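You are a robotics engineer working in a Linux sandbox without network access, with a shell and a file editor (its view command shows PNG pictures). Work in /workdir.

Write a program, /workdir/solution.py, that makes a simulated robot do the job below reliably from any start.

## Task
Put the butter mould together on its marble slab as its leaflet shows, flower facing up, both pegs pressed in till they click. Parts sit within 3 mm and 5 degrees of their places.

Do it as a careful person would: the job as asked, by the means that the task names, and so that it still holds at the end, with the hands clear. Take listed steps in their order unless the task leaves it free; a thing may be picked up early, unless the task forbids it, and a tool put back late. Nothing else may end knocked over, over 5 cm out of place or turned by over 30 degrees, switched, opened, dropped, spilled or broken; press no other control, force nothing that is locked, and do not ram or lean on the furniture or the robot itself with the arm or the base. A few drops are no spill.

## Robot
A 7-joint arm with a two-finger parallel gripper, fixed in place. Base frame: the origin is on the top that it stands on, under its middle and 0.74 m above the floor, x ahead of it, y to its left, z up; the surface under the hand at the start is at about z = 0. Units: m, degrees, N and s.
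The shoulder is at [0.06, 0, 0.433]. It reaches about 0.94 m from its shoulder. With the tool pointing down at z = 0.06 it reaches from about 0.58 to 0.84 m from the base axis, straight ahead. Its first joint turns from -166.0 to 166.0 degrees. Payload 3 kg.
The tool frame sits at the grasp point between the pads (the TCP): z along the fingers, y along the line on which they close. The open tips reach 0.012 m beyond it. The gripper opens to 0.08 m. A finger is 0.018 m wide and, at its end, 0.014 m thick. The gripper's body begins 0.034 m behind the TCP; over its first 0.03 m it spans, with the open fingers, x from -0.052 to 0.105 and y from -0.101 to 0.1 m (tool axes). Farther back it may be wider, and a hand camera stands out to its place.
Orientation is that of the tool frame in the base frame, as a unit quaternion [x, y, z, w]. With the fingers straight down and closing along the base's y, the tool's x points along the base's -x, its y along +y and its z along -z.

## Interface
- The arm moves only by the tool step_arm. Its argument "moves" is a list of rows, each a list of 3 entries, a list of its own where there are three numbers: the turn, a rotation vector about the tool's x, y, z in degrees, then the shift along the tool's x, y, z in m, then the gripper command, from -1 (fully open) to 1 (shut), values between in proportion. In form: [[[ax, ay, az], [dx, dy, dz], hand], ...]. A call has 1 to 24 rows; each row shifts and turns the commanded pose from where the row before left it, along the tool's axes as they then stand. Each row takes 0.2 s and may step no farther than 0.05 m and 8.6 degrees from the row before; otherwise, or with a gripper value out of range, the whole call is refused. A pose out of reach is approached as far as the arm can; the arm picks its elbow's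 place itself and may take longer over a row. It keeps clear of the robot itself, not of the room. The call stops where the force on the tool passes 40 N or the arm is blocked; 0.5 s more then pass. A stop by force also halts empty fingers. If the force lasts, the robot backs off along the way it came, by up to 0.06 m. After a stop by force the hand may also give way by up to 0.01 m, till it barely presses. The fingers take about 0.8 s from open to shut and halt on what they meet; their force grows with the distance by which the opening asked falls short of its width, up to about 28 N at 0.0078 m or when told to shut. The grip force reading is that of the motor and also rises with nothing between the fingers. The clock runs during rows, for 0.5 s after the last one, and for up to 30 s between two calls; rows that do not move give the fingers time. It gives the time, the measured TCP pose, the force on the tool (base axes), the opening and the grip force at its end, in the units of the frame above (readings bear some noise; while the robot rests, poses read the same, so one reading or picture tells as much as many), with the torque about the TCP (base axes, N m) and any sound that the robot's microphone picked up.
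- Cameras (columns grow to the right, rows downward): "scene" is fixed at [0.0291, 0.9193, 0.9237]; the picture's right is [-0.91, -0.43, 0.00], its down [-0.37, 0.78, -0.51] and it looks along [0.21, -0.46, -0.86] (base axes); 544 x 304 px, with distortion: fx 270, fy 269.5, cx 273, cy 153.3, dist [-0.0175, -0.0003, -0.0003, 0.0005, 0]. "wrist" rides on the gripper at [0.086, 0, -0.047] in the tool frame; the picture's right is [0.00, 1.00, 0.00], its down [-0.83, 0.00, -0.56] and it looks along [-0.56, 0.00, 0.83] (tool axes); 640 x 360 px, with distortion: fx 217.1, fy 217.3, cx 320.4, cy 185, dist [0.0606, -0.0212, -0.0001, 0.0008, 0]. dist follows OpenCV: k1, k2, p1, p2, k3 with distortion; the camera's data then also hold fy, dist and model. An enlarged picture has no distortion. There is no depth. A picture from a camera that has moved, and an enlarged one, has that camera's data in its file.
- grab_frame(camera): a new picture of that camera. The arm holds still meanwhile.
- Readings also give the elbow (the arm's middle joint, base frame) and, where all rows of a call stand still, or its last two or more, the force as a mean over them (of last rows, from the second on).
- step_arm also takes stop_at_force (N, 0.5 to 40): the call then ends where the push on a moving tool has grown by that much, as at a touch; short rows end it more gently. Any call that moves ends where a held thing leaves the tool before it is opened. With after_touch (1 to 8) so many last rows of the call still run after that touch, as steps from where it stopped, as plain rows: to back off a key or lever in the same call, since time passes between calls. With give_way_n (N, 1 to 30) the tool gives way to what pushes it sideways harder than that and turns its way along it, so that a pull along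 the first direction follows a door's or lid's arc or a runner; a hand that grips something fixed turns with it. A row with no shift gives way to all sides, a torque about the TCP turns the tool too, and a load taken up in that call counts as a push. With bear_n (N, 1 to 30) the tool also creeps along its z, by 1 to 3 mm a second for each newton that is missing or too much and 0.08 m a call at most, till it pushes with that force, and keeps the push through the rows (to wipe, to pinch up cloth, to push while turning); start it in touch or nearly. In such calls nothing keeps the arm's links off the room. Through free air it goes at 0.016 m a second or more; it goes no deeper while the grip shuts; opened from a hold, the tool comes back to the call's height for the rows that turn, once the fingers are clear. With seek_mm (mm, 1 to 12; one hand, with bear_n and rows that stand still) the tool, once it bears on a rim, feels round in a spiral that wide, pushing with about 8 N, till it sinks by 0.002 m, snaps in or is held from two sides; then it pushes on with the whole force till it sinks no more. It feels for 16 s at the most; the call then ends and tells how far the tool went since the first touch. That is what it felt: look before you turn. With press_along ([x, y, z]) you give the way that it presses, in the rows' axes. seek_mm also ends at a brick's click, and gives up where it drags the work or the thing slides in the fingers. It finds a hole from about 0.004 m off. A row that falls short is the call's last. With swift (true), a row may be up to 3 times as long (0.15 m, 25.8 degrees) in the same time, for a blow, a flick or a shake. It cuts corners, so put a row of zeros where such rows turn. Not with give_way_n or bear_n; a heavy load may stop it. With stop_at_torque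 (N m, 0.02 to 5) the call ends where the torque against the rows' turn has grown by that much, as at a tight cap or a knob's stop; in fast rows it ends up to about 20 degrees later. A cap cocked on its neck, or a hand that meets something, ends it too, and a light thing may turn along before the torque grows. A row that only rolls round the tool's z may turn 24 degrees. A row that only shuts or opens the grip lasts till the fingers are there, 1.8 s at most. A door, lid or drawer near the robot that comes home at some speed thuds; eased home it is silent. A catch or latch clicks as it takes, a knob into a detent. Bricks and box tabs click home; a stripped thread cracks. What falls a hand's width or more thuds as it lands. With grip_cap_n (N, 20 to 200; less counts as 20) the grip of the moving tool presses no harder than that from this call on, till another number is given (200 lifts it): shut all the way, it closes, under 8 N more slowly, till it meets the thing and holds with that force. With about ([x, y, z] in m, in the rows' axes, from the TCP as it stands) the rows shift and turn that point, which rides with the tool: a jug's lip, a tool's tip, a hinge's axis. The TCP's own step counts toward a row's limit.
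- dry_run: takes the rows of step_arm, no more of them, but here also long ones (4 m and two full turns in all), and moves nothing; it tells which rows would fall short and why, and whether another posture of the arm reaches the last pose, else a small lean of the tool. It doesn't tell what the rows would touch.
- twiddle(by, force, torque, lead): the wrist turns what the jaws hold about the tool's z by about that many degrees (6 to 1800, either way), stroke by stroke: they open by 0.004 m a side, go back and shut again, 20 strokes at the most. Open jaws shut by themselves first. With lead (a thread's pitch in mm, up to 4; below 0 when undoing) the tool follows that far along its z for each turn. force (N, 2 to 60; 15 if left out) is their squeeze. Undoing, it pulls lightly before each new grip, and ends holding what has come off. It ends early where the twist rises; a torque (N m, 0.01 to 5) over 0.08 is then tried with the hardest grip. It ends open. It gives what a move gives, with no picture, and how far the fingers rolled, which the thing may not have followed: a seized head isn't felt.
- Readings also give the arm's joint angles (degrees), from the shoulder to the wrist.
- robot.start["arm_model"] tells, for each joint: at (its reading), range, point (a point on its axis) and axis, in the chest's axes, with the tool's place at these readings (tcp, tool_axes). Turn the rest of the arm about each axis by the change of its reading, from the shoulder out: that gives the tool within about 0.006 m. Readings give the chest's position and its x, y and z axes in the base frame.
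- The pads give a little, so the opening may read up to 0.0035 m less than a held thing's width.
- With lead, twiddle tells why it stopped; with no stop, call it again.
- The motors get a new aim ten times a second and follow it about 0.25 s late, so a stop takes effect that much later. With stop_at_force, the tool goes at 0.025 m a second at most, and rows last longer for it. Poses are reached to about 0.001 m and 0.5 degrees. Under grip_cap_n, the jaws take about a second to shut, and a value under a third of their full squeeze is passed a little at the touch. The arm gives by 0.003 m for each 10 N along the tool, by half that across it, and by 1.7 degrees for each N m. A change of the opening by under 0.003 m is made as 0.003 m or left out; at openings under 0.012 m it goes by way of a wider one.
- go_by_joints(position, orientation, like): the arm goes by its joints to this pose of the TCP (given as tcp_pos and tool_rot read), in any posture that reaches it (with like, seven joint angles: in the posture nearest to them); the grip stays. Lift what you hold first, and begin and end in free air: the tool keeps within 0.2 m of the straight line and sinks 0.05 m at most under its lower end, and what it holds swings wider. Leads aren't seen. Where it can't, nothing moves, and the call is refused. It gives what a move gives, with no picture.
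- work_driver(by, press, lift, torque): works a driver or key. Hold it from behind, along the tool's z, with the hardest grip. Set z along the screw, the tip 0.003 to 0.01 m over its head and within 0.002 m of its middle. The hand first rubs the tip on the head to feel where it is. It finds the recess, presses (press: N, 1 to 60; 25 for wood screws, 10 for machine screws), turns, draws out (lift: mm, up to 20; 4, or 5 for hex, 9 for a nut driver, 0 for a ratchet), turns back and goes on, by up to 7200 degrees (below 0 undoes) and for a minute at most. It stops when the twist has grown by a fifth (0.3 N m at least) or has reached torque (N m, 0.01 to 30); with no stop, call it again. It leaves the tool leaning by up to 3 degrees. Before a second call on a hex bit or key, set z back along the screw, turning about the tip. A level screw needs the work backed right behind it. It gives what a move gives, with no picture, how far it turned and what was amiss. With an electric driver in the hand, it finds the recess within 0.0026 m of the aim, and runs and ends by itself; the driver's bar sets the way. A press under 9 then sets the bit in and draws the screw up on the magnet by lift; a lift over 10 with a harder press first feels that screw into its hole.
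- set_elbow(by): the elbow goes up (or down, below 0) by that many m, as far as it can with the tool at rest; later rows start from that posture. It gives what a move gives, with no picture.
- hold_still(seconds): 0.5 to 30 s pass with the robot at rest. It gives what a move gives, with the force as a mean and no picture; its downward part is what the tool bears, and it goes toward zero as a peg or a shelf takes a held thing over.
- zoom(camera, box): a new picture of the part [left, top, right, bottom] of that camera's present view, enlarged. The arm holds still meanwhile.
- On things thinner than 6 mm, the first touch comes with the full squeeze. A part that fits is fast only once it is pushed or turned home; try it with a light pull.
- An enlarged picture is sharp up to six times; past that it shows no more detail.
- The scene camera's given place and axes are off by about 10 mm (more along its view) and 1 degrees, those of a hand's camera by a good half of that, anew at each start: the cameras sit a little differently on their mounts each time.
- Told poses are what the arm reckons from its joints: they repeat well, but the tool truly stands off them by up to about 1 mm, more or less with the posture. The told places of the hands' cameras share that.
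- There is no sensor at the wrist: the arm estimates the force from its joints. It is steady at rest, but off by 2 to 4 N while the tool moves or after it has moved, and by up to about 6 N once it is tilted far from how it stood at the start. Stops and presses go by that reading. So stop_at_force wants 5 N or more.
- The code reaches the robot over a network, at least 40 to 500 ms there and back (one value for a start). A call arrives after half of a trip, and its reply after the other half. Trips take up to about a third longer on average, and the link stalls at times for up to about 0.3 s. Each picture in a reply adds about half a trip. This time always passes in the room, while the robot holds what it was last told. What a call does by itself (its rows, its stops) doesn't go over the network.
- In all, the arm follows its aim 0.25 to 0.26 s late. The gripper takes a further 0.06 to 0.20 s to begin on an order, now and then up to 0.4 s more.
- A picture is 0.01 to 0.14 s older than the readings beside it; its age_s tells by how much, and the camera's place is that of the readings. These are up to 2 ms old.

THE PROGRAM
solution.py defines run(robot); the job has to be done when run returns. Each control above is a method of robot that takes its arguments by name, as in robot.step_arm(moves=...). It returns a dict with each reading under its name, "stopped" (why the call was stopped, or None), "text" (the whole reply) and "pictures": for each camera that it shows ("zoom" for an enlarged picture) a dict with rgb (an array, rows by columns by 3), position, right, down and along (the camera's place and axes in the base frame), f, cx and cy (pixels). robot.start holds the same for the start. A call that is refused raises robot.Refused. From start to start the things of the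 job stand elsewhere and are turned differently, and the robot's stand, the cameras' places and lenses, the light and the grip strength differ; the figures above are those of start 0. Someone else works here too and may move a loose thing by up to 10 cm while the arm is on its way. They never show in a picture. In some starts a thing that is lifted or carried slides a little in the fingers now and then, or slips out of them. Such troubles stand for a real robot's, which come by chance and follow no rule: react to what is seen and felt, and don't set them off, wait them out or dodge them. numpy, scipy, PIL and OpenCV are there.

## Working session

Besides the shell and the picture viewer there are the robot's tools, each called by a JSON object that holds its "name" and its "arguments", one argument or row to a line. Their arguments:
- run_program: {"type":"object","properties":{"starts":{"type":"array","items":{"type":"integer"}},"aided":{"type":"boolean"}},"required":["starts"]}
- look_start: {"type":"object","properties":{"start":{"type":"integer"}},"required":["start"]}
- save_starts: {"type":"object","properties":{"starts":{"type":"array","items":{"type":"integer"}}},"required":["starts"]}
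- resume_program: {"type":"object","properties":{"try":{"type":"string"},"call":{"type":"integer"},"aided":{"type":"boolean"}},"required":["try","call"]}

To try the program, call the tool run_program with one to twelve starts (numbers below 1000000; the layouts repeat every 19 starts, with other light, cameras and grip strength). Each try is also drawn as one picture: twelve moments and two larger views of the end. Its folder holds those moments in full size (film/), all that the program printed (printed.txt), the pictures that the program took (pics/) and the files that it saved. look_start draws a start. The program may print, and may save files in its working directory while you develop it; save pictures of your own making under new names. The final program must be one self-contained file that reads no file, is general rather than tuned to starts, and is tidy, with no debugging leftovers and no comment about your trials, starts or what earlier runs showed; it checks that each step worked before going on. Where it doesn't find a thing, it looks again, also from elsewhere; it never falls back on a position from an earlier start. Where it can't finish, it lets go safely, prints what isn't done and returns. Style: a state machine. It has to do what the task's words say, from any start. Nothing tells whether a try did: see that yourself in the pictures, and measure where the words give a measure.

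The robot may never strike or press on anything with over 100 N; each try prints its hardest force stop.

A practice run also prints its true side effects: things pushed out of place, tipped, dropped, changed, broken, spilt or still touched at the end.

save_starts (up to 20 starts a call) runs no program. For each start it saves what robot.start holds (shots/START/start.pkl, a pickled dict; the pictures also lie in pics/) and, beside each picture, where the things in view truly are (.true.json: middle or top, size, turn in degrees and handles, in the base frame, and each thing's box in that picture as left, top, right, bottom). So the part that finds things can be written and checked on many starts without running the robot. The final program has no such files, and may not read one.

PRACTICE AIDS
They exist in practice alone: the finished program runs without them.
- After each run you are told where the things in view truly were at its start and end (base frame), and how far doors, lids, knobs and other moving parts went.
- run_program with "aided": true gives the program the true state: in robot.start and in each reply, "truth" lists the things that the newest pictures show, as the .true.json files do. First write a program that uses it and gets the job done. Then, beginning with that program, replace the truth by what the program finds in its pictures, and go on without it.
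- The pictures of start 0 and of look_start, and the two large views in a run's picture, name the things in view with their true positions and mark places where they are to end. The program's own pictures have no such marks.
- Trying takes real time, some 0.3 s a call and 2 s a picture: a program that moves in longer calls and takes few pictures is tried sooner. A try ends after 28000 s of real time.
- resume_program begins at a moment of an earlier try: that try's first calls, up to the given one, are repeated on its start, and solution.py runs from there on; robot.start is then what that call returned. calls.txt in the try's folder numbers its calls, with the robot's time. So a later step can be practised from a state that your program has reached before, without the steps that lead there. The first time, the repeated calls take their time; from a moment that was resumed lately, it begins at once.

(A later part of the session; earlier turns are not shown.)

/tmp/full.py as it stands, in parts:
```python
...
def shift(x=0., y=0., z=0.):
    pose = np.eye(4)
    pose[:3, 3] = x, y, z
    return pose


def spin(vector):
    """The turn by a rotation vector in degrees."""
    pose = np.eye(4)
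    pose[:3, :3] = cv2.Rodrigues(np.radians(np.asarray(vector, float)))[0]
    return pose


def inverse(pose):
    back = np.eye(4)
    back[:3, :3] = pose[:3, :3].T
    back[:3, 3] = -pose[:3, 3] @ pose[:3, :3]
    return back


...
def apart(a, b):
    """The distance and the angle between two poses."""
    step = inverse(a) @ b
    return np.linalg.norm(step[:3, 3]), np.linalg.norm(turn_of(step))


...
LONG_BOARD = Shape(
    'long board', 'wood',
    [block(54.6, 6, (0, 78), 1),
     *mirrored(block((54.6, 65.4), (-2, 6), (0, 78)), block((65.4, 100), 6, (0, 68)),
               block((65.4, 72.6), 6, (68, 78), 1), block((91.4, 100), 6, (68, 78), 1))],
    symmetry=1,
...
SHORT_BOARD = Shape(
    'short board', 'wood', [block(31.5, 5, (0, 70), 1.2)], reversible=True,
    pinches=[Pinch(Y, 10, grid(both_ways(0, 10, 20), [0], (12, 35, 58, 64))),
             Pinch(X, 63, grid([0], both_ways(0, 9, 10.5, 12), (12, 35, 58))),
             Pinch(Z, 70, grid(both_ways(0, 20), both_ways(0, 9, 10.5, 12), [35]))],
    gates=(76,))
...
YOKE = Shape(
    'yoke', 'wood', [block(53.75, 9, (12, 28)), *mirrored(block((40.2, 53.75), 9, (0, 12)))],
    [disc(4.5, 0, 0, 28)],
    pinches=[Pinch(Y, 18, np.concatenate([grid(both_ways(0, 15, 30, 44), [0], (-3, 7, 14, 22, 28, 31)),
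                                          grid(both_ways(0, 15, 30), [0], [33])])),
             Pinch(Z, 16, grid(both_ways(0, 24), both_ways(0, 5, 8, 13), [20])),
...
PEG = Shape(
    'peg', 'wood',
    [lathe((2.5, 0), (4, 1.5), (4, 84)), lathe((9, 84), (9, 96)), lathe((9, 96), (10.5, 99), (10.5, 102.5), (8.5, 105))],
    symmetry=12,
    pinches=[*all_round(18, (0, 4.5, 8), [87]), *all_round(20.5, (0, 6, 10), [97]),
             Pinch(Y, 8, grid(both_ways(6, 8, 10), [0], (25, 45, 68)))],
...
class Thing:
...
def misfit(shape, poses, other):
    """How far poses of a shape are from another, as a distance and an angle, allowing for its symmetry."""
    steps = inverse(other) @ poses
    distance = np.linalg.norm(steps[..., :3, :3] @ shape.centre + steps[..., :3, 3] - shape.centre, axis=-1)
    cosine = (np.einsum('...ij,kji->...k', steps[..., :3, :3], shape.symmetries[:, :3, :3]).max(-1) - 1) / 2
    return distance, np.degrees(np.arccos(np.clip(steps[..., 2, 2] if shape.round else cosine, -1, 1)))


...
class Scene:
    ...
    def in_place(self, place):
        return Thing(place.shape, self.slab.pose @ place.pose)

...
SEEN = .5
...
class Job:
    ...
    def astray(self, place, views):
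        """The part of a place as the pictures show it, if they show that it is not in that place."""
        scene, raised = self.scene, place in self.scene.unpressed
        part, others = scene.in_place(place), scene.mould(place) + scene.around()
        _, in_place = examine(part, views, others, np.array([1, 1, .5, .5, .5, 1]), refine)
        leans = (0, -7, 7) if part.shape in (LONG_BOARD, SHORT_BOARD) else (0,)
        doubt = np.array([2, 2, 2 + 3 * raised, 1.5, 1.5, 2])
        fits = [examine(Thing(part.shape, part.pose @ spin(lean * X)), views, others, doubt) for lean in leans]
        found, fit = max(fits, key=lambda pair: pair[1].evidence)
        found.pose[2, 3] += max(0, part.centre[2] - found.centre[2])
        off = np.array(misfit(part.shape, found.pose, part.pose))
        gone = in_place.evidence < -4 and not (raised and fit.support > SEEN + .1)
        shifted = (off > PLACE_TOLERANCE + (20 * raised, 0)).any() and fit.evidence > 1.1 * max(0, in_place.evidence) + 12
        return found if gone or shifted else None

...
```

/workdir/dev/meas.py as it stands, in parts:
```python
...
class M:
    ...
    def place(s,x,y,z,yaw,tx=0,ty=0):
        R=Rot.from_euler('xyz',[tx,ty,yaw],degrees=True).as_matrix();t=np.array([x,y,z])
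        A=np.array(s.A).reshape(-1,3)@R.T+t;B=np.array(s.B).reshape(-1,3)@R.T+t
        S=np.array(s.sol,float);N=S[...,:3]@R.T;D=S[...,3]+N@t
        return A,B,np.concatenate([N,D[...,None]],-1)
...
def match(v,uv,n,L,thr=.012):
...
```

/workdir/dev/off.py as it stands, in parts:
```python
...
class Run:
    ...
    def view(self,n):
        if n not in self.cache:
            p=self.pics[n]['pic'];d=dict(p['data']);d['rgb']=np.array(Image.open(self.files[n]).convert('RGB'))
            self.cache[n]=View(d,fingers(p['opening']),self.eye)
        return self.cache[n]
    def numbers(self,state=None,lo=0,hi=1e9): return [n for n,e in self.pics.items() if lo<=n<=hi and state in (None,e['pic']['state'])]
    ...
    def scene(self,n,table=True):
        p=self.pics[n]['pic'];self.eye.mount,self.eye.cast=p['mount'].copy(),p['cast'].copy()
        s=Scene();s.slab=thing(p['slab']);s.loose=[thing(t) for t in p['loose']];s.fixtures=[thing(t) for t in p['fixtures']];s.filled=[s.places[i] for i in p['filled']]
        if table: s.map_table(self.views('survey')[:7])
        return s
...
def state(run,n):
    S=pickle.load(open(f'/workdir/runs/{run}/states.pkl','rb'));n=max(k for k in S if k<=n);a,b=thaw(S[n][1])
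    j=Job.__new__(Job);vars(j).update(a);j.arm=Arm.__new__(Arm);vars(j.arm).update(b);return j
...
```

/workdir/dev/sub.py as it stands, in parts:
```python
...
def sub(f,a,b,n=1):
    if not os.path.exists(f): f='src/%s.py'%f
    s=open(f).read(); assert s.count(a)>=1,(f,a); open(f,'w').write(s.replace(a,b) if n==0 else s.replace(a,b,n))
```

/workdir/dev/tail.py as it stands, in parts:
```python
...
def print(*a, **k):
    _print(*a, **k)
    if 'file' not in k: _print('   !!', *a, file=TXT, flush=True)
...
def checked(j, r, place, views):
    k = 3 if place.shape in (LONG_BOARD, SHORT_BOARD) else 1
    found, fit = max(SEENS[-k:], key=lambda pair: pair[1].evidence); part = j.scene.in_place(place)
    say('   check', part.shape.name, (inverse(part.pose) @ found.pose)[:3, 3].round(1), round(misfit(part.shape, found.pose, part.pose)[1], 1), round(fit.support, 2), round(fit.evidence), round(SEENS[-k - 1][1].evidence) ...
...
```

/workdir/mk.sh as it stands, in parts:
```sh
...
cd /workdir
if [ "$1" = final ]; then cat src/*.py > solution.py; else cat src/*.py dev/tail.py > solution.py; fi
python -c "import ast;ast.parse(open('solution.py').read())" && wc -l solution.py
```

```bash
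cd /workdir; cat src/b_shapes.py; cat dev/off.py dev/mock.py dev/sub.py
```

```text
# ---------------------------------------------------------------------------------------- boxes

@dataclass
class Boxes:
    """Boxes in space, each with a pose and three half sizes."""
    poses: np.ndarray
    halves: np.ndarray

    @staticmethod
    def around(corner_sets):
        low = np.array([corners.min(0) for corners in corner_sets])
        high = np.array([corners.max(0) for corners in corner_sets])
        return Boxes(np.array([shift(*middle) for middle in (low + high) / 2]), (high - low) / 2)

    def __add__(self, other):
        return Boxes(np.concatenate([self.poses, other.poses]), np.concatenate([self.halves, other.halves]))

    def moved(self, pose):
        return Boxes(pose @ self.poses, self.halves)

    def planes(self):
        normals = np.concatenate([self.poses[:, :3, :3], -self.poses[:, :3, :3]], 2).transpose(0, 2, 1)
        depths = np.einsum('nkj,nj->nk', normals, self.poses[:, :3, 3]) + np.tile(self.halves, 2)
        return np.concatenate([normals, -depths[..., None]], 2)

    def clearance(self, carriers, others, limit=30.):
        """For each pose that carries these boxes, the gap to the other boxes, told up to a limit."""
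        poses = carriers[:, None] @ self.poses
        extent = (np.abs(poses[..., :3, :3]) * self.halves[:, None]).sum(-1)
        other_extent = (np.abs(others.poses[:, :3, :3]) * others.halves[:, None]).sum(-1)
        low, high = (poses[..., :3, 3] - extent).min((0, 1), initial=1e9), (poses[..., :3, 3] + extent).max((0, 1), initial=-1e9)
        about = (np.abs(others.poses[:, :3, 3] - (low + high) / 2) < (high - low) / 2 + other_extent + limit).all(1)
        others, other_extent = Boxes(others.poses[about], others.halves[about]), other_extent[about]
        near = np.ones(poses.shape[:2] + (len(others.poses),), bool)
        for axis in range(3):
            near &= (np.abs(poses[..., axis, 3, None] - others.poses[:, axis, 3])
                     < extent[..., axis, None] + other_extent[:, axis] + limit)
        carrier, own, other = np.nonzero(near)
        a, b = poses[carrier, own], others.poses[other]
        turn = a[:, :3, :3].transpose(0, 2, 1) @ b[:, :3, :3]
        offset = np.einsum('nji,nj->ni', a[:, :3, :3], b[:, :3, 3] - a[:, :3, 3])
        edges = turn.transpose(0, 2, 1)
        axes = np.concatenate([np.broadcast_to(np.eye(3), edges.shape), edges]
                              + [unit(np.cross(axis, edges) + 1e-6) for axis in (X, Y, Z)], 1)
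        gap = (np.abs(axes @ offset[..., None]) - np.abs(axes) @ self.halves[own, :, None]
               - np.abs(axes @ turn) @ others.halves[other, :, None])
        least = np.full(len(carriers), limit)
        np.minimum.at(least, carrier, gap[..., 0].max(1, initial=-np.inf))
        return least


def block(x, y, z, chamfer=0.):
    """The corners of a box with a chamfered top; x and y are half widths or spans."""
    x, y = (sorted(span) if np.ndim(span) else (-span, span) for span in (x, y))
    levels = (0, z[0]), (0, z[1] - chamfer), (chamfer, z[1])
    return np.array([(a, b, height) for inset, height in levels
                     for a in (x[0] + inset, x[1] - inset) for b in (y[0] + inset, y[1] - inset)], float)


def pillar(radius, z):
    """Boxes that together make an upright eight-sided prism."""
    plank = Boxes.around([block(radius, radius * math.tan(math.pi / 8), z)])
    return sum((plank.moved(spin(angle * Z)) for angle in (45, 90, 135)), plank)


def lathe(*profile, x=0., y=0.):
    """The corners of a round, convex body with this profile of (radius, height)."""
    return np.array([radius * towards(angle) + (x, y, height)
                     for radius, height in profile for angle in range(9, 360, 18)])


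def mirrored(*bodies, axis=X):
    return [corners * (1 - flip * axis) for corners in bodies for flip in (0, 2)]


# --------------------------------------------------------------------------------------- shapes

def spaced(points, count):
    """An even choice of at most so many points."""
    return points[np.random.default_rng(0).permutation(len(points))[:count]]


class Shape:
    """A kind of thing: convex bodies, the lines drawn on them, and how it may be taken and put.

    Gates are the heights over its place at which a part is about to pass something closely; drops are
    the heights at which it may be let go.
    """

    def __init__(self, name, colour, bodies, drawing=(), symmetry=2, reversible=False, pinches=(), gates=(), drops=(0.,)):
        self.name, self.colour, self.pinches, self.gates, self.drops = name, colour, pinches, gates, drops
        self.round = symmetry > 2
        self.corners = np.concatenate(bodies)
        ends = [np.eye(4), shift(z=self.corners[:, 2].max()) @ spin(180 * X)][:1 + reversible]
        self.symmetries = np.array([spin(360 / symmetry * i * Z) @ end for end in ends for i in range(symmetry)])
        self.boxes = Boxes.around(bodies)
        hulls = [ConvexHull(corners) for corners in bodies]
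        self.planes = [np.unique(hull.equations.round(6), axis=0) for hull in hulls]
        self.size = np.ptp(self.corners, axis=0)
        self.volume = sum(hull.volume for hull in hulls)
        self.sample_volume()
        self.sample_edges(hulls, drawing)

    def depth(self, points):
        """How far points are outside the shape; inside it is below 0."""
        return np.min([(points @ planes[:, :3].T + planes[:, 3]).max(-1) for planes in self.planes], 0)

    def sample_volume(self):
        rind = max(4., self.size.max() / 25)
        low, high = self.corners.min(0) - 2.5 * rind, self.corners.max(0) + 2.5 * rind
        points = np.random.default_rng(0).uniform(low, high, (12000, 3))
        depth = self.depth(points)
        self.centre = (self.symmetries @ np.append(points[depth < 0].mean(0), 1)).mean(0)[:3]
        self.core = points[depth < -1][:100]
        self.rind = points[(depth > rind) & (depth < 2.5 * rind)]
        self.skin = points[np.abs(depth + .7) < .7][:150]
        self.outwards = unit(np.transpose([self.depth(self.skin + .1 * axis) - self.depth(self.skin) for axis in (X, Y, Z)]))

    def sample_edges(self, hulls, drawing):
        """Points along all edges. A sharp edge shows as a line, any other only as a silhouette."""
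        lines = [(loop[i - 1], loop[i], Z, Z, (True, False, 0)) for loop in drawing for i in range(len(loop))]
        for hull in hulls:
            turned = len(hull.points) > 24
            for face, neighbours in enumerate(hull.neighbors):
                for other in neighbours[neighbours > face]:
                    normals = hull.equations[[face, other], :3]
                    fold = normals[0] @ normals[1]
                    if fold < .9999:
                        ends = hull.points[np.intersect1d(hull.simplices[face], hull.simplices[other])]
                        lines.append((*ends, *normals, (fold < .4 or not turned, True, turned)))
        start, end, first, second, kind = np.array(lines, float).transpose(1, 0, 2)
        self.pitch = max(.8, self.size.max() / 200)
        counts = np.maximum(1, np.linalg.norm(end - start, axis=1) / self.pitch).astype(int)
        line = np.repeat(np.arange(len(lines)), counts)
        share = np.concatenate([(np.arange(count) + .5) / count for count in counts])
        points = start[line] + share[:, None] * (end - start)[line]
        along, first, second = unit(end - start)[line], first[line], second[line]
        sharp, folded, turned = kind[line].T > 0
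        buried = sum(self.depth(points + .15 * (a * first + b * np.cross(along, first))) < 0
                     for a, b, _ in map(towards, np.arange(22.5, 360, 45)))
        keep = (buried < 8) & ~(sharp & folded & (np.abs(buried - 4) <= turned))
        self.points, self.along, self.sharp = points[keep], along[keep], sharp[keep]
        self.normals = np.stack([first, second], 1)[keep]
        self.rank = np.arange(keep.sum()) * .618034 % 1

    def squared(self, pose):
        """The same pose, but a round shape is rolled so that one of its pinches is level."""
        return pose @ spin(heading(pose[2, :2]) * Z) if self.round else pose

    @cached_property
    def stances(self):
        """The poses in which it rests on a level top at the origin and may be tipped by 3 degrees, the upright one first."""
        planes = np.unique(ConvexHull(self.corners).equations.round(5), axis=0)
        ups, poses = [], []
        for plane in planes[planes[:, 2].argsort()]:
            up = -plane[:3]
            pose = spin(swing(up, Z) if up[2] > -.999 else 180 * X)
            pose[:3, 3] = -(pose[:3, :3] @ self.centre) * (1, 1, 0) - plane[3] * Z
            spread = carry(pose, self.centre)[2] * math.radians(3)
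            under = carry(inverse(pose), [spread * towards(angle) for angle in range(0, 360, 90)])
            alike = [abs(up[2] - other[2]) < .02 if self.round else (self.symmetries[:, :3, :3] @ up @ other).max() > .98
                     for other in ups]
            if (under @ planes[:, :3].T + planes[:, 3]).max() < .02 and not any(alike):
                ups.append(up)
                poses.append(self.squared(pose))
        return poses


@dataclass
class Pinch:
    """A way of taking a part: the line on which the jaws close, the width there, the places for the TCP."""
    axis: np.ndarray
    width: float
    places: np.ndarray


def disc(radius, x, y, z):
    return lathe((radius, z), x=x, y=y)


def all_round(width, offsets, heights):
    return [Pinch(towards(angle), width, carry(spin(angle * Z), grid([0], both_ways(*offsets), heights)))
            for angle in range(0, 180, 30)]


def both_ways(*values):
    return sorted({sign * value for value in values for sign in (1, -1)})


SLAB = Shape(
    'slab', 'white',
    [block(110, 65, (0, 16)), block(54.4, 27.5, (16, 20)), *mirrored(block(110, (40.3, 65), (16, 24), 1), axis=Y),
     *mirrored(block((100.4, 110), 40.3, (16, 24), 1), block((54.4, 100.4), 27.5, (16, 24), 1))],
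    mirrored(disc(4.4, 82, 0, 24)))
PRINT = Shape(
    'flower print', 'wood', [block(54, 27, (0, 14))],
    [disc(4.2, 0, 0, 14), *(disc(3.85, *11.1 * towards(angle)[:2], 14) for angle in range(0, 360, 45)),
     *(disc(3.6, x, y, 14) for x in both_ways(24.4, 32.9, 41.4) for y in (-5.75, 5.75)),
     grid((-49.7, 49.7), (-22.7, 22.7), [14])[[0, 1, 3, 2]]],
    pinches=[Pinch(Y, 54, grid(both_ways(0, 15, 30, 40, 46), [0], (-5.5, -3, 7, 14, 17.5, 19.5))),
             Pinch(Z, 14, grid(both_ways(0, 20, 42), both_ways(0, 15), [7]))],
    gates=(12,), drops=(0, 2))
LONG_BOARD = Shape(
    'long board', 'wood',
    [block(54.6, 6, (0, 78), 1),
     *mirrored(block((54.6, 65.4), (-2, 6), (0, 78)), block((65.4, 100), 6, (0, 68)),
               block((65.4, 72.6), 6, (68, 78), 1), block((91.4, 100), 6, (68, 78), 1))],
    symmetry=1,
    pinches=[Pinch(Y, 12, np.concatenate([grid(both_ways(0, 15, 30, 42), [0], (12, 66)),
                                          grid(both_ways(86), [0], (12, 39, 58))])),
             Pinch(Z, 78, grid(both_ways(0, 20, 40, 62), both_ways(0, 8, 10, 12), [39]))],
    gates=(25, 12))
SHORT_BOARD = Shape(
    'short board', 'wood', [block(31.5, 5, (0, 70), 1.2)], reversible=True,
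    pinches=[Pinch(Y, 10, grid(both_ways(0, 10, 20), [0], (12, 35, 58, 64))),
             Pinch(X, 63, grid([0], both_ways(0, 9, 10.5, 12), (12, 35, 58))),
             Pinch(Z, 70, grid(both_ways(0, 20), both_ways(0, 9, 10.5, 12), [35]))],
    gates=(76,))
PLAIN_BOARD = Shape('short board', 'wood', [block(31.5, 5, (0, 70))], pinches=SHORT_BOARD.pinches)
YOKE = Shape(
    'yoke', 'wood', [block(53.75, 9, (12, 28)), *mirrored(block((40.2, 53.75), 9, (0, 12)))],
    [disc(4.5, 0, 0, 28)],
    pinches=[Pinch(Y, 18, np.concatenate([grid(both_ways(0, 15, 30, 44), [0], (-3, 7, 14, 22, 28, 31)),
                                          grid(both_ways(0, 15, 30), [0], [33])])),
             Pinch(Z, 16, grid(both_ways(0, 24), both_ways(0, 5, 8, 13), [20])),
             Pinch(Z, 28, grid(both_ways(47), both_ways(0, 6, 10, 14), [14]))],
    gates=(28,), drops=(0, 3.5, 5.5))
PEG = Shape(
    'peg', 'wood',
    [lathe((2.5, 0), (4, 1.5), (4, 84)), lathe((9, 84), (9, 96)), lathe((9, 96), (10.5, 99), (10.5, 102.5), (8.5, 105))],
    symmetry=12,
    pinches=[*all_round(18, (0, 4.5, 8), [87]), *all_round(20.5, (0, 6, 10), [97]),
             Pinch(Y, 8, grid(both_ways(6, 8, 10), [0], (25, 45, 68)))],
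    gates=(90,), drops=(11, 14, 17))
PLUNGER = Shape(
    'plunger', 'wood',
    [block(54, 27, (0, 14)), lathe((12, 14), (9, 27)), lathe((9, 27), (9, 56)),
     lathe((9, 56), (13, 65), (13, 89), (10, 92))],
    pinches=[*all_round(26, (0, 4.5, 8), (76, 80)), Pinch(Z, 14, grid(both_ways(35), both_ways(12, 22), [7]))],
    gates=(68,))
TRAY = Shape('tray', 'blue', [block(115, 95, (0, 8), 1)])
RAILS = Shape('rails', 'blue', mirrored(block(100, (7, 11), (0, 10)), axis=Y))
HOLDER = Shape('peg holder', 'blue', [lathe((8.5, 0), (8.5, 25))])
LEAFLET = Shape(
    'leaflet', 'white', [np.concatenate([grid((-210, 210), (-96, 96), [0]), grid((-210, 210), [55], [264])])], symmetry=1)
LEAFLET.boxes = (Boxes.around([block(212, 4, (0, 305))]).moved(shift(y=-96) @ spin(-29.8 * X))
                 + Boxes.around([block(210, (0, 96), (0, 160))]))

# The steps of the leaflet: the parts of each step and their places on the slab.
STEPS = [
    (PRINT, [shift(0, 0, 20)]),
    (LONG_BOARD, [half @ shift(0, 33.9, 16) for half in SLAB.symmetries]),
    (SHORT_BOARD, [half @ shift(60, 0, 24) @ spin(90 * Z) for half in SLAB.symmetries]),
    (YOKE, [half @ shift(82, 0, 72) @ spin(90 * Z) for half in SLAB.symmetries]),
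    (PEG, [half @ shift(82, 0, 16) for half in SLAB.symmetries]),
    (PLUNGER, [shift(0, 0, 34)]),
]


@dataclass(eq=False)
class Thing:
    shape: Shape
    pose: np.ndarray
    support: float = 0.
    slack: bool = False

    @property
    def centre(self):
        return carry(self.pose, self.shape.centre)

    @property
    def boxes(self):
        return self.shape.boxes.moved(self.pose)

    @property
    def surroundings(self):
        return carry(self.pose, 1.2 * self.shape.corners - .2 * self.shape.centre)
import sys,pickle,glob,json,time,os
src=''.join(open(f).read() for f in sorted(glob.glob('/workdir/src/*.py')))
open('/tmp/full.py','w').write(src); sys.path.insert(0,'/tmp')
from full import *
from PIL import Image,ImageDraw
np.set_printoptions(precision=2,suppress=True,linewidth=200)
NAMES={'grooved marble slab':SLAB,'long mould board':LONG_BOARD,'short mould board':SHORT_BOARD,'walnut yoke':YOKE,'carved flower print':PRINT,'butter plunger':PLUNGER,'boxwood peg':PEG,'butter mould leaflet':LEAFLET,'mould parts board':TRAY,'mould board rack':TRAY}
def truth_things(L):
    out=[]
    for t in L:
        if t['name'] in NAMES:
            s=NAMES[t['name']]; yaw=t.get('yaw',0)+(90 if s is YOKE else 180 if s is LONG_BOARD else 0)
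            out.append(Thing(s,shift(t['centre'][0]*1e3,t['centre'][1]*1e3,t['foot_top_z'][0]*1e3)@spin(yaw*Z)))
    return out
def truth(n): return truth_things(json.load(open(f'/workdir/shots/{n%19}/pics/000_scene.true.json'))['things'])
def survey(d):
    log,T=pickle.load(open(d+'/survey.pkl','rb'))
    e=Eye()
    return [(tag,View(p,fingers(w),e)) for tag,p,w,q in log]
def draw(v,things,others=(),s=1,col='red'):
    im=Image.fromarray((255*(v.image/255.)**.7).astype('u1'));im=im.resize((im.size[0]*s,im.size[1]*s),Image.BICUBIC);D=ImageDraw.Draw(im)
    if things:
        P,n,_=v.outline(things,others,3)
        for x,y in (v.project(P)+.5)*s-.5: D.point((round(x),round(y)),fill=col)
    return im
def sheet(ims,out,cols=3,scale=1):
    w=max(i.size[0] for i in ims);h=max(i.size[1] for i in ims);M=Image.new('RGB',(w*cols,h*((len(ims)+cols-1)//cols)))
    for i,im in enumerate(ims): M.paste(im,((i%cols)*w,(i//cols)*h))
    if scale!=1: M=M.resize((int(M.size[0]*scale),int(M.size[1]*scale)),Image.LANCZOS)
    M.save(out)
def classes(v):
    c={k:v.colour(k)[0] for k in ('wood','white','green','blue')}; a=np.stack([np.maximum(c['wood'],c['white']),np.maximum(c['green']*.6,c['white']),np.maximum(c['blue'],c['white'])],2)*(.4+.6*v.unblocked[...,None])
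    return Image.fromarray((255*a).astype('u1'))
def desc(p): return '%.1f %.1f %.1f yaw %.1f tilt %.1f'%(*p[:3,3],heading(p[:3,0]),slant(p[:3,2]))

E6=Eye();E6.mount=twisted(np.array([3.5,0,11.5,-.06,.5,.08]))
def old(name,e=E6):
    p=pickle.load(open('/workdir/runs/'+name+'.pkl','rb'));p['rgb']=np.array(Image.open('/workdir/runs/'+name+'.png').convert('RGB'))
    return View(p,fingers(p.get('w',80)),e)
def crop(v,things,others,P,s,size=(440,440)):
    u=v.project(np.array(P,float));x0,y0=int(u[0]-size[0]/s/2),int(u[1]-size[1]/s/2)
    return draw(v,things,others,s).crop((x0*s,y0*s,x0*s+size[0],y0*s+size[1]))
def wire(im,v,boxes,s=1,col='yellow'):
    D=ImageDraw.Draw(im);C=grid((-1,1),(-1,1),(-1,1))
    for p,h in zip(boxes.poses,boxes.halves):
        for a,b in itertools.combinations(C,2):
            if (a!=b).sum()==1:
                u=v.project(carry(p,np.linspace(a*h,b*h,30)))
                for c,d in zip(u,u[1:]):
                    if min(*c,*d)>-3000: D.line([*((c+.5)*s),*((d+.5)*s)],fill=col)
    return im


SHAPES={s.name:s for s in NAMES.values()};SHAPES.update({'rails':RAILS,'peg holder':HOLDER})
def thing(p): return None if p is None else Thing(SHAPES[p[0]],p[1].copy())
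class Run:
    def __init__(self,name):
        self.dir='/workdir/runs/'+name if '/' not in name else name
        self.log=pickle.load(open(self.dir+'/log.pkl','rb'));self.pics={e['n']:e for e in self.log if 'pic' in e};self.eye=Eye();self.cache={}
        F=sorted((f for f in glob.glob(self.dir.replace('/runs/','/data/')+'/*.png') if not os.path.basename(f).startswith('000')),key=lambda f:int(os.path.basename(f).split('_')[0]));F=F[len(F)-len(self.pics):];self.files=dict(zip(self.pics,F))
        self.start=int(name.split('start')[1])
    def view(self,n):
        if n not in self.cache:
            p=self.pics[n]['pic'];d=dict(p['data']);d['rgb']=np.array(Image.open(self.files[n]).convert('RGB'))
            self.cache[n]=View(d,fingers(p['opening']),self.eye)
        return self.cache[n]
    def numbers(self,state=None,lo=0,hi=1e9): return [n for n,e in self.pics.items() if lo<=n<=hi and state in (None,e['pic']['state'])]
    def views(self,*a,**k): return [self.view(n) for n in self.numbers(*a,**k)]
    def scene(self,n,table=True):
        p=self.pics[n]['pic'];self.eye.mount,self.eye.cast=p['mount'].copy(),p['cast'].copy()
        s=Scene();s.slab=thing(p['slab']);s.loose=[thing(t) for t in p['loose']];s.fixtures=[thing(t) for t in p['fixtures']];s.filled=[s.places[i] for i in p['filled']]
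        if table: s.map_table(self.views('survey')[:7])
        return s
    def truth(self,n):
        T=self.pics[n]['reply'].get('truth') or [];return truth_things(T if isinstance(T,list) else T['things'])
def err(t,T):
    c=[misfit(t.shape,t.pose,u.pose) for u in T if u.shape is t.shape]
    return '%.1f/%.1f'%min(c) if c else '?'
import io,zlib
CLASSES={c.__name__:c for c in (Thing,Scene,Eye,Boxes,Transfer,Goal)}
def thaw(data):
    class U(pickle.Unpickler):
        def persistent_load(self,n): return SHAPES.get(n) or CLASSES[n]
    return U(io.BytesIO(zlib.decompress(data))).load()
def state(run,n):
    S=pickle.load(open(f'/workdir/runs/{run}/states.pkl','rb'));n=max(k for k in S if k<=n);a,b=thaw(S[n][1])
    j=Job.__new__(Job);vars(j).update(a);j.arm=Arm.__new__(Arm);vars(j.arm).update(b);return j
def calls(run): return {e['n']:e for e in pickle.load(open(f'/workdir/runs/{run}/log.pkl','rb'))}
def P(r,off=0):
    p=shift(*(np.multiply(r['tcp_pos'],1e3)+off));p[:3,:3]=Rotation.from_quat(r['tool_rot']).as_matrix();return p
"""Runs dev solution.py from a saved state against a kinematic mock (no pictures)."""
import os,sys,pickle,numpy as np
os.chdir('/tmp/mock');sys.path.insert(0,'/workdir');sys.dont_write_bytecode=True
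import solution as S
from scipy.spatial.transform import Rotation
name,n=sys.argv[1],int(sys.argv[2])
st,data=pickle.load(open(f'/workdir/runs/{name}/states.pkl','rb'))[n];a,b=S.thaw(data)
class R:
    class Refused(Exception): pass
    start={'pictures':{'wrist':{'rgb':np.zeros((2,2,3),'u1')}}}
    pose=b['pose'].copy();w=b['opening'];q=b['joints']
    def reply(s): return dict(t=0,tcp_pos=((s.pose[:3,3]-b['offset'])/1e3).tolist(),tool_rot=Rotation.from_matrix(s.pose[:3,:3]).as_quat().tolist(),gripper_width=s.w/1e3,stopped=None,text='',**{'joint angles':s.q})
    def step_arm(s,moves,**k):
        for t,d,g in moves: s.pose=s.pose@S.shift(*np.multiply(d,1e3))@S.spin(t)
        s.w=max((1-g)*40,j.transfer.width-.6 if S.SPY.state in ('grip','bring') else 0)
        s.q=S.postures(s.pose)[0][0];return s.reply()
    def dry_run(s,moves): return {'text':'fine'}
    def go_by_joints(s,position,orientation,like): s.q=np.array(like);s.pose=S.link_frames(s.q[None])[-1][0];return s.reply()
    def zoom(s,**k): raise SystemError('picture wanted')
    grab_frame=zoom
S.SPY=S.Spy(R());j=S.Job.__new__(S.Job);vars(j).update(a);j.robot=S.SPY;j.arm=S.Arm.__new__(S.Arm);vars(j.arm).update(b);j.arm.robot=S.SPY;j.arm.clicked=False;S.SPY.job=j
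class W:
    def box_round(s,*a): return [0,0,1,1]
j.wide=W();S.DROPS=10;j.survey=getattr(j,sys.argv[3] if len(sys.argv)>3 else st)
if len(sys.argv)>3: j.leads=[];j.setbacks=0
try: j.run()
except SystemError as e: print(e)
print(open('log.txt').read())
import os; os.chdir('/workdir')
def sub(f,a,b,n=1):
    if not os.path.exists(f): f='src/%s.py'%f
    s=open(f).read(); assert s.count(a)>=1,(f,a); open(f,'w').write(s.replace(a,b) if n==0 else s.replace(a,b,n))
```

```bash
cd /workdir/dev; cat w3.py; echo ----; cat w25.py; echo ---; cat w18.py; echo ---; cat w23.py; echo; cat sm.sh; cat lg.sh; cat keep.sh; ls ../runs | tail -30; df -h /workdir | tail -1
```

```text
from cases import *
import full
for sh in (PRINT,LONG_BOARD,SHORT_BOARD,YOKE,PEG,PLUNGER): print(sh.name,len(holds_of(sh).costs),[p[2,:3].round(2).tolist() for p in sh.stances])
for a in sys.argv[1:]:
    n,k=a.split(':');j=state(n.replace('_','_start'),int(k));s=j.scene
    for part in j.candidates():
        print(a,part.shape.name,desc(part.pose),'spots',s.free_spots(part),'unknown',len(s.unknown.poses))
        h=holds_of(part.shape);ob=s.obstacles(part);c=hand_costs(part,h,ob,TAKING_SPARE)
        T=part.pose@h.poses;tilt=np.degrees(np.arccos(-T[:,2,2]))
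        ok=np.flatnonzero(np.isfinite(c));print(' hand ok',len(ok),'tilts',np.unique(tilt[ok].round(-1),return_counts=True))
        ac=np.array([arm_cost(T[i],ways_off(T[i],50),ob) for i in ok[:400]]);g=ok[:400][np.isfinite(ac)];print(' arm ok',len(g),np.unique(tilt[g].round(-1),return_counts=True))
        t0=time.time();p=j.plan([part]);print(' plan',p and p.cost,time.time()-t0)
----
from cases import *
name='036_start114';R=Run(name);F=shift(z=14)@spin(180*X)
for a,lo,hi in (('search',29,35),('approach',43,47),('search',47,54),('approach',54,58),('search',58,64),('search',89,96)):
    j=state(name,43);R.eye.mount,R.eye.cast=j.eye.mount,j.eye.cast
    V=[R.view(n) for n in R.numbers(a,lo+1,hi)];p=[t for t in j.scene.loose if t.shape is PRINT][0]
    print(a,lo,[(round(f.support,2),round(f.evidence)) for f in (examine(Thing(PRINT,q),V,j.scene.things(p),rough_doubt(PRINT),refine)[1] for q in (p.pose@F,p.pose))])
# a flower imagined on plain wood: the lying or standing boards' plain faces
for name in ('036_start114','036_start117','036_start118','036_start122','036_start131'):
    R=Run(name);L=[(m.group(1),int(m.group(2))) for l in open(R.dir+'/log.txt') if (m:=re.match(r'([A-Z_]+) #(\d+)',l))]
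    k=[n for a,n in L if a=='CHOOSE'][0];j=state(name,k);R.eye.mount,R.eye.cast=j.eye.mount,j.eye.cast
    out=[]
    for n in R.numbers('search',0,k):
        v=R.view(n)
        for b in j.scene.loose:
            if b.shape is LONG_BOARD:
                pose=b.pose@shift(0,-8,45)@spin(-90*X);P,N,_=v.outline([Thing(PRINT,pose)],j.scene.things(b),5)
                Lc=carry(inverse(pose),P);kk=(Lc[:,2]>13.9)&(abs(Lc[:,0])<51)&(abs(Lc[:,1])<24)
                if kk.sum()>40:
                    m,c=v.nearest_edges(v.project(P[kk]),N[kk],1.5);out.append((int(kk.sum()),round(float((ramp(c,.012,.03)*ramp(abs(m),1.2,.6)).mean()),2)))
    print(name,out)
---
from cases import *
ims=[]
for a in sys.argv[1:]:
    n,k=a.split(':');name=n.replace('_','_start');k=int(k)
    R=Run(name);j=state(name,k);R.eye.mount,R.eye.cast=j.eye.mount,j.eye.cast;s=j.scene
    n=R.numbers('approach',k)[0];V=[R.view(n)];part=j.transfer.part
    f,fit=examine(part,V,s.things(part),np.array([4,4,1,1,1,3]));g=settled(f,V,s.things(part))
    mid=shift(z=part.shape.size[2]/2)
    for ax in (0*X,X,Y,Z):
        t,ft=examine(Thing(part.shape,f.pose@mid@spin(180*ax)@inverse(mid)),V,s.things(part),rough_doubt(part.shape),refine);print(a,ax,'%.2f %.0f'%(ft.support,ft.evidence),desc(t.pose),err(t,R.truth(n)))
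    ims+=[draw(V[0],[],[],1),draw(V[0],[f],s.things(part),1),draw(V[0],[g],s.things(part),1)]
sheet(ims,'/tmp/a.png',3)
---
from cases import *
name=sys.argv[1].replace('_','_start');R=Run(name);ims=[]
for n in map(int,sys.argv[2:]):
    n=min(k for k in R.pics if k>=n);p=R.pics[n]['pic'];R.eye.mount,R.eye.cast=p['mount'],p['cast']
    im=draw(R.view(n),[]);ImageDraw.Draw(im).text((4,4),'%d %s'%(n,p['state']),fill='red');ims.append(im)
sheet(ims,'/tmp/a.png',3)

#!/bin/bash
# sm.sh RUN FROM TO [width]: log between call numbers, without listings
/workdir/dev/lg.sh $1 400 | awk -v a=$2 -v b=$3 '/^[A-Z_]+ #/{n=substr($2,2)+0} n>=a&&n<=b' | sed 's/ real=[0-9]*//; s/ slab [-0-9. ]*yaw [-0-9.]* tilt [0-9.]*//; s/heard=None //; s/step_arm stopped=//; s/\. / /g; s/\.\]/]/g' | grep -v '^\(RELEASE\|VERIFY\|CHOOSE\|BRING\|GRIP\)' | cut -c1-${4:-170}
#!/bin/bash
# lg.sh RUN : compact log
sed 's/stopped in row/row/; s/: the force on the tool changed by as much as was asked; the commanded pose now lies on the row.s line, as far along as the tool got//; s/ truetilt / t/g; s/  */ /g' /workdir/runs/$1/log.txt | grep -v 'took .* cpu' | cut -c1-${2:-230}
#!/bin/bash
# keep.sh 024 : copy pictures of a batch out of runs/
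cd /workdir; mkdir -p data
for d in runs/$1_*; do n=$(basename $d); mkdir -p data/$n; [ -d $d/pics ] && cp $d/pics/*.png data/$n/; done; du -sh data
034_start79
034_start80
034_start81
034_start83
034_start85
034_start86
034_start89
034_start91
035_start100
035_start102
035_start107
035_start110
035_start78
035_start81
035_start83
035_start86
035_start89
035_start91
035_start96
036_start114
036_start117
036_start118
036_start120
036_start122
036_start123
036_start125
036_start128
036_start130
036_start131
036_start132
/dev/vda        252G   13G   69G  16% /
```

```bash
cd /workdir; grep -n "check peg" runs/036_*/log.txt | awk '{print}' | head -80
```

```text
runs/036_start114/log.txt:298:   check peg [ 0.2 -0.2  0. ] 0.9 0.44 2 -7 ASTRAY
runs/036_start114/log.txt:300:   check peg [-0.8  0.4 14.4] 0.3 0.59 20 -15 ASTRAY
runs/036_start114/log.txt:323:   check peg [0.5 0.  0. ] 0.5 0.28 -14 -19 ASTRAY
runs/036_start114/log.txt:325:   check peg [ 1.5 -0.   2.9] 0.4 0.45 2 -5 ASTRAY
runs/036_start114/log.txt:374:   check peg [ 0.   0.5 12.9] 0.4 0.67 30 -11 
runs/036_start117/log.txt:203:   check peg [-1.7  1.8 12.2] 1.9 0.72 38 -22 
runs/036_start117/log.txt:256:   check peg [ 0.7 -0.1  0. ] 0.2 0.64 24 22 
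runs/036_start118/log.txt:241:   check peg [ 1.3 -2.4 14.1] 1.6 0.7 33 -18 
runs/036_start118/log.txt:267:   check peg [-0.3 -0.2 11.5] 0.2 0.93 43 -23 
runs/036_start118/log.txt:270:   check peg [ 1.2  0.3 12.2] 0.3 0.76 28 -11 
runs/036_start122/log.txt:217:   check peg [-0.9 -0.  13.8] 0.9 0.79 45 -29 
runs/036_start122/log.txt:254:   check peg [-2.   0.2 12.2] 1.1 0.94 68 26 
runs/036_start123/log.txt:232:   check peg [-0.2  0.2 11.7] 0.5 0.77 44 -30 
runs/036_start123/log.txt:258:   check peg [-0.7 -0.  11.1] 0.1 0.94 44 -22 
runs/036_start125/log.txt:239:   check peg [-1.1  0.4 13.6] 0.3 0.73 35 -14 
runs/036_start125/log.txt:264:   check peg [-2.  -3.4 14.1] 2.3 0.69 32 -12 
runs/036_start128/log.txt:309:   check peg [-1.4  1.3 14.1] 1.1 0.76 40 -5 
runs/036_start128/log.txt:336:   check peg [ 0.2  0.  12.4] 0.8 0.63 25 -8 
runs/036_start130/log.txt:334:   check peg [ 1.2  1.3 14.2] 1.5 0.74 42 2 
runs/036_start130/log.txt:388:   check peg [-1.4 -0.4 12. ] 0.9 0.94 57 35 
runs/036_start131/log.txt:200:   check peg [1.2 0.3 0. ] 1.4 0.33 -9 -19 ASTRAY
runs/036_start131/log.txt:202:   check peg [-0.   0.7 15.3] 1.4 0.74 25 -3 
runs/036_start131/log.txt:231:   check peg [ 0.2  0.8 13.7] 0.3 0.79 42 -16 
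runs/036_start132/log.txt:213:   check peg [-1.1 -0.3 11.3] 1.0 0.82 52 -26 
runs/036_start132/log.txt:240:   check peg [-0.3 -0.7 10.3] 0.1 0.72 20 -10 
```

```bash
cd /workdir/dev; cat cases.py; cat > /tmp/e.py <<'EOF'
from sub import sub
sub('h_job','''        """The part of a place as the pictures show it, if they show that it is not in that place."""
''','''        """The part of a place as the pictures show it, if they show that it is not in that place.

        A board may have come to lean. A peg that has not been pressed yet may stand proud.
        """
''')
sub('h_job','''        leans = (0, -7, 7) if part.shape in (LONG_BOARD, SHORT_BOARD) else (0,)
        doubt = np.array([2, 2, 2 + 3 * raised, 1.5, 1.5, 2])
        fits = [examine(Thing(part.shape, part.pose @ spin(lean * X)), views, others, doubt) for lean in leans]
''','''        leans = [spin(-7 * X), spin(7 * X)] if part.shape in (LONG_BOARD, SHORT_BOARD) else []
        steps, doubt = [np.eye(4), *([shift(z=8), shift(z=14)] if raised else leans)], np.array([2, 2, 2 + raised, 1.5, 1.5, 2])
        fits = [examine(Thing(part.shape, part.pose @ step), views, others, doubt) for step in steps]
''')
sub('h_job','fit.support > SEEN + .1)\n        shifted','fit.support > SEEN)\n        shifted')
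sub('dev/tail.py','k = 3 if place.shape in (LONG_BOARD, SHORT_BOARD) else 1','k = 3 if place.shape in (LONG_BOARD, SHORT_BOARD) or place in j.scene.unpressed else 1')
EOF
python /tmp/e.py 2>&1 || PYTHONPATH=/workdir/dev python /tmp/e.py
cat > x1.py <<'EOF'
from cases import *
import full
S=[];ex=full.examine
def examine(*a,**k):
    S.append(ex(*a,**k));return S[-1]
full.examine=examine
for d in sorted(glob.glob('/workdir/runs/036_*')):
    name=os.path.basename(d);R=Run(name)
    L=[(m.group(1),int(m.group(2))) for l in open(R.dir+'/log.txt') if (m:=re.match(r'([A-Z_]+) #(\d+)',l))]
    for (a,k),(b,k2) in zip(L,L[1:]):
        if a not in('VERIFY','INSPECT'): continue
        N=R.numbers(a.lower(),k+1,k2)
        if not N: continue
        # the state saved at a call number is the last one begun there
        j=state(name,k);R.eye.mount,R.eye.cast=j.eye.mount,j.eye.cast;s=j.scene
        if not s.filled: continue
        V=[R.view(n) for n in N]
        if s.unpressed: pl=s.unpressed[0];kind='peg '
        elif s.filled[-1].shape is YOKE and a=='VERIFY':
            pl=min((p for p in s.empty if p.shape is PEG),key=lambda p:apart(p.pose,s.filled[-1].pose)[0]);s.filled.append(pl);s.unpressed.append(pl);kind='none'
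        else: continue
        r=j.astray(pl,V);f,fit=max(S[-3:],key=lambda p:p[1].evidence);part=s.in_place(pl)
        print(name,a,k,kind,(inverse(part.pose)@f.pose)[:3,3].round(1),'%.1f sup %.2f ev %.0f in_place %.0f'%(misfit(PEG,f.pose,part.pose)[1],fit.support,fit.evidence,S[-4][1].evidence),'ASTRAY' if r else '',flush=True)
EOF
OMP_NUM_THREADS=1 python x1.py
```

```text
from off import *
import re
def searches(batches,only_after_trouble=True):
    out=[]
    for d in sorted(sum((glob.glob('/workdir/runs/%s_*'%b) for b in batches),[])):
        name=d.split('/')[-1]
        if not os.path.exists(d+'/states.pkl') or not os.path.isdir(d.replace('/runs/','/data/')): continue
        trouble=False;L=[]
        for l in open(d+'/log.txt'):
            m=re.match(r'([A-Z_]+) #(\d+)',l)
            if m: L.append([m.group(1),int(m.group(2)),trouble])
            if '!!' in l: trouble=True
        for a,b in zip(L,L[1:]):
            if a[0]=='SEARCH' and b[1]>a[1] and a[2]==only_after_trouble: out.append((name,a[1],b[1]))
    return out
RUNS={}
def load(name,lo,hi):
    if name not in RUNS: RUNS.clear();RUNS[name]=Run(name)
    R=RUNS[name];j=state(name,lo);R.eye.mount,R.eye.cast=j.eye.mount,j.eye.cast
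    ns=[n for n in R.numbers('search',lo+1,hi) if R.pics[n]['call']=='zoom']
    if not ns: return None
    V=[R.view(n) for n in ns]
    for t in j.scene.loose+j.scene.fixtures+j.scene.places+[j.scene.slab]: vars(t).setdefault('slack',False)
    spot=(V[0].tool@CAMERA_IN_TOOL@shift(z=360))[:3,3]
    T={}
    C=[e for e in R.log if lo-3<=e['n']<=hi]
    for e in C[::-1]:
        t=e['reply'].get('truth') or [];t=t if isinstance(t,list) else t['things']
        if t: T=t;break
    return j,V,spot,[t for t in T if NAMES.get(t['name']) is not None and NAMES[t['name']].pinches]
def middle(t): return carry(t.pose,(t.shape.corners.max(0)+t.shape.corners.min(0))/2)
def error(thing,T):
    c=[t for t in T if NAMES[t['name']] is thing.shape]
    if not c: return 999,0
    t=min(c,key=lambda t:np.linalg.norm(np.array(t['centre'])*1e3-middle(thing)))
    a=slant(thing.pose[:3,2]);tt=t.get('tilt') or 0
    return np.linalg.norm(np.array(t['centre'])*1e3-middle(thing)),min(abs(a-tt),abs(180-a-tt) if thing.shape is SHORT_BOARD else 999)
if __name__=='__main__':
    for c in searches(['024','025','026','028']):
        r=load(*c)
        if r:
            j,V,spot,T=r
            near=[t for t in T if np.linalg.norm((np.array(t['centre'])*1e3-spot)[:2])<170 and (t.get('tilt') or 0)>5]
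            print(c,len(V),spot.round(),[(t['name'].split()[-2:],t['tilt'],round(t['centre'][2]*1e3)) for t in near])
Traceback (most recent call last):
  File "/tmp/e.py", line 1, in <module>
    from sub import sub
ModuleNotFoundError: No module named 'sub'
036_start114 VERIFY 288 none [-0.4 -0.5  8.8] 0.1 sup 0.34 ev -5 in_place -10 ASTRAY
036_start114 VERIFY 325 none [-0.4 -0.7  9. ] 0.8 sup 0.35 ev -4 in_place -5 ASTRAY
036_start114 VERIFY 359 peg  [-0.8  0.2 15.9] 0.4 sup 0.78 ev 43 in_place -7 
036_start114 INSPECT 360 peg  [-0.8  0.2 15.1] 0.4 sup 0.73 ev 38 in_place -16 
036_start114 VERIFY 393 peg  [ 0.6 -0.7 16.6] 0.8 sup 0.67 ev 29 in_place -19 
036_start114 INSPECT 394 peg  [ 0.9 -0.2 15.9] 0.6 sup 0.66 ev 14 in_place -6 
036_start114 VERIFY 469 peg  [-0.   0.5 12.8] 0.5 sup 0.67 ev 29 in_place -11 
036_start117 VERIFY 207 none [-0.1 -0.3  0.3] 0.2 sup 0.33 ev -5 in_place -7 ASTRAY
036_start117 VERIFY 228 none [ 0.4 -0.3  8.6] 0.5 sup 0.35 ev -4 in_place -13 ASTRAY
036_start117 VERIFY 257 peg  [-1.8  1.7 12.2] 1.9 sup 0.74 ev 41 in_place -22 
036_start117 VERIFY 324 peg  [-1.7 -0.2 15.4] 1.2 sup 0.84 ev 46 in_place 22 
036_start118 VERIFY 241 none [-0.7  0.1  7.9] 0.3 sup 0.37 ev -3 in_place -8 ASTRAY
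036_start118 VERIFY 262 none [-0.8 -0.5  7.8] 0.5 sup 0.33 ev -5 in_place -10 ASTRAY
036_start118 VERIFY 295 peg  [ 0.1  0.1 14.6] 0.5 sup 0.77 ev 41 in_place -18 
036_start118 VERIFY 323 peg  [-0.6 -0.1 11.6] 0.3 sup 0.94 ev 44 in_place -23 
036_start118 INSPECT 324 peg  [-0.  -0.4 11.3] 0.1 sup 0.76 ev 28 in_place -3 
036_start122 VERIFY 223 none [-1.8  1.6  0. ] 0.6 sup 0.32 ev -4 in_place -14 ASTRAY
036_start122 VERIFY 245 none [-0.1 -0.   0. ] 0.3 sup 0.36 ev -2 in_place -4 
036_start122 VERIFY 287 peg  [-0.9 -0.  13.7] 0.9 sup 0.79 ev 47 in_place -29 
036_start122 VERIFY 344 peg  [-2.   0.2 12.3] 1.0 sup 0.95 ev 68 in_place 26 
036_start123 VERIFY 225 none [1.5 0.8 0. ] 0.7 sup 0.33 ev -3 in_place -12 ASTRAY
036_start123 VERIFY 246 none [-0.1  0.5  8.1] 0.3 sup 0.30 ev -7 in_place -10 ASTRAY
036_start123 VERIFY 270 peg  [-0.3  0.3 11.8] 0.6 sup 0.79 ev 46 in_place -30 
036_start123 VERIFY 299 peg  [-0.6  0.3 11.2] 0.2 sup 0.94 ev 44 in_place -22 
036_start125 VERIFY 243 none [-0.1 -0.1  0.2] 0.1 sup 0.30 ev -7 in_place -9 ASTRAY
036_start125 VERIFY 268 none [-0.7 -0.9  0. ] 0.5 sup 0.35 ev -3 in_place -9 ASTRAY
036_start125 VERIFY 297 peg  [-0.9  0.3 14. ] 0.4 sup 0.74 ev 37 in_place -14 
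036_start125 VERIFY 324 peg  [-1.7 -2.7 14.3] 1.7 sup 0.72 ev 36 in_place -12 
036_start128 VERIFY 310 none [-3.4  1.4  6.4] 0.4 sup 0.42 ev 1 in_place -8 ASTRAY
036_start128 VERIFY 333 none [-0.1  0.7 15.5] 0.3 sup 0.43 ev 1 in_place -6 ASTRAY
036_start128 VERIFY 356 peg  [-0.7  0.1 14.5] 0.1 sup 0.78 ev 44 in_place -5 
036_start128 VERIFY 388 peg  [ 0.7 -0.3 14.2] 0.5 sup 0.74 ev 37 in_place -8 
036_start130 VERIFY 358 none [-0.2  0.1  8.3] 0.1 sup 0.35 ev -4 in_place -12 ASTRAY
036_start130 VERIFY 379 none [0.9 0.9 9. ] 0.3 sup 0.38 ev -2 in_place -8 ASTRAY
036_start130 VERIFY 406 peg  [-0.6  0.1 14.4] 1.4 sup 0.79 ev 48 in_place 2 
036_start130 VERIFY 473 peg  [-1.4 -0.4 12. ] 0.9 sup 0.94 ev 57 in_place 35 
036_start131 VERIFY 194 none [ 0.1 -0.2 -0. ] 0.1 sup 0.33 ev -3 in_place -9 ASTRAY
036_start131 VERIFY 216 none [-1.5 -0.4  7.8] 0.2 sup 0.38 ev -2 in_place -5 ASTRAY
036_start131 VERIFY 255 peg  [ 0.1 -0.4 16.7] 1.1 sup 0.81 ev 42 in_place -19 
036_start131 INSPECT 256 peg  [ 0.1 -0.2 15.8] 1.3 sup 0.75 ev 26 in_place -6 
036_start131 VERIFY 297 peg  [ 0.3  0.7 13.9] 0.3 sup 0.80 ev 43 in_place -16 
036_start132 VERIFY 223 none [-1.   0.3  7.6] 0.5 sup 0.45 ev 2 in_place -9 ASTRAY
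036_start132 VERIFY 246 none [-0.1  0.8 12.9] 1.1 sup 0.49 ev 5 in_place -5 ASTRAY
036_start132 VERIFY 271 peg  [-0.1  0.4 11.8] 0.4 sup 0.85 ev 55 in_place -26 
036_start132 VERIFY 307 peg  [-0.3 -0.8 10.6] 0.3 sup 0.75 ev 22 in_place -10 
```

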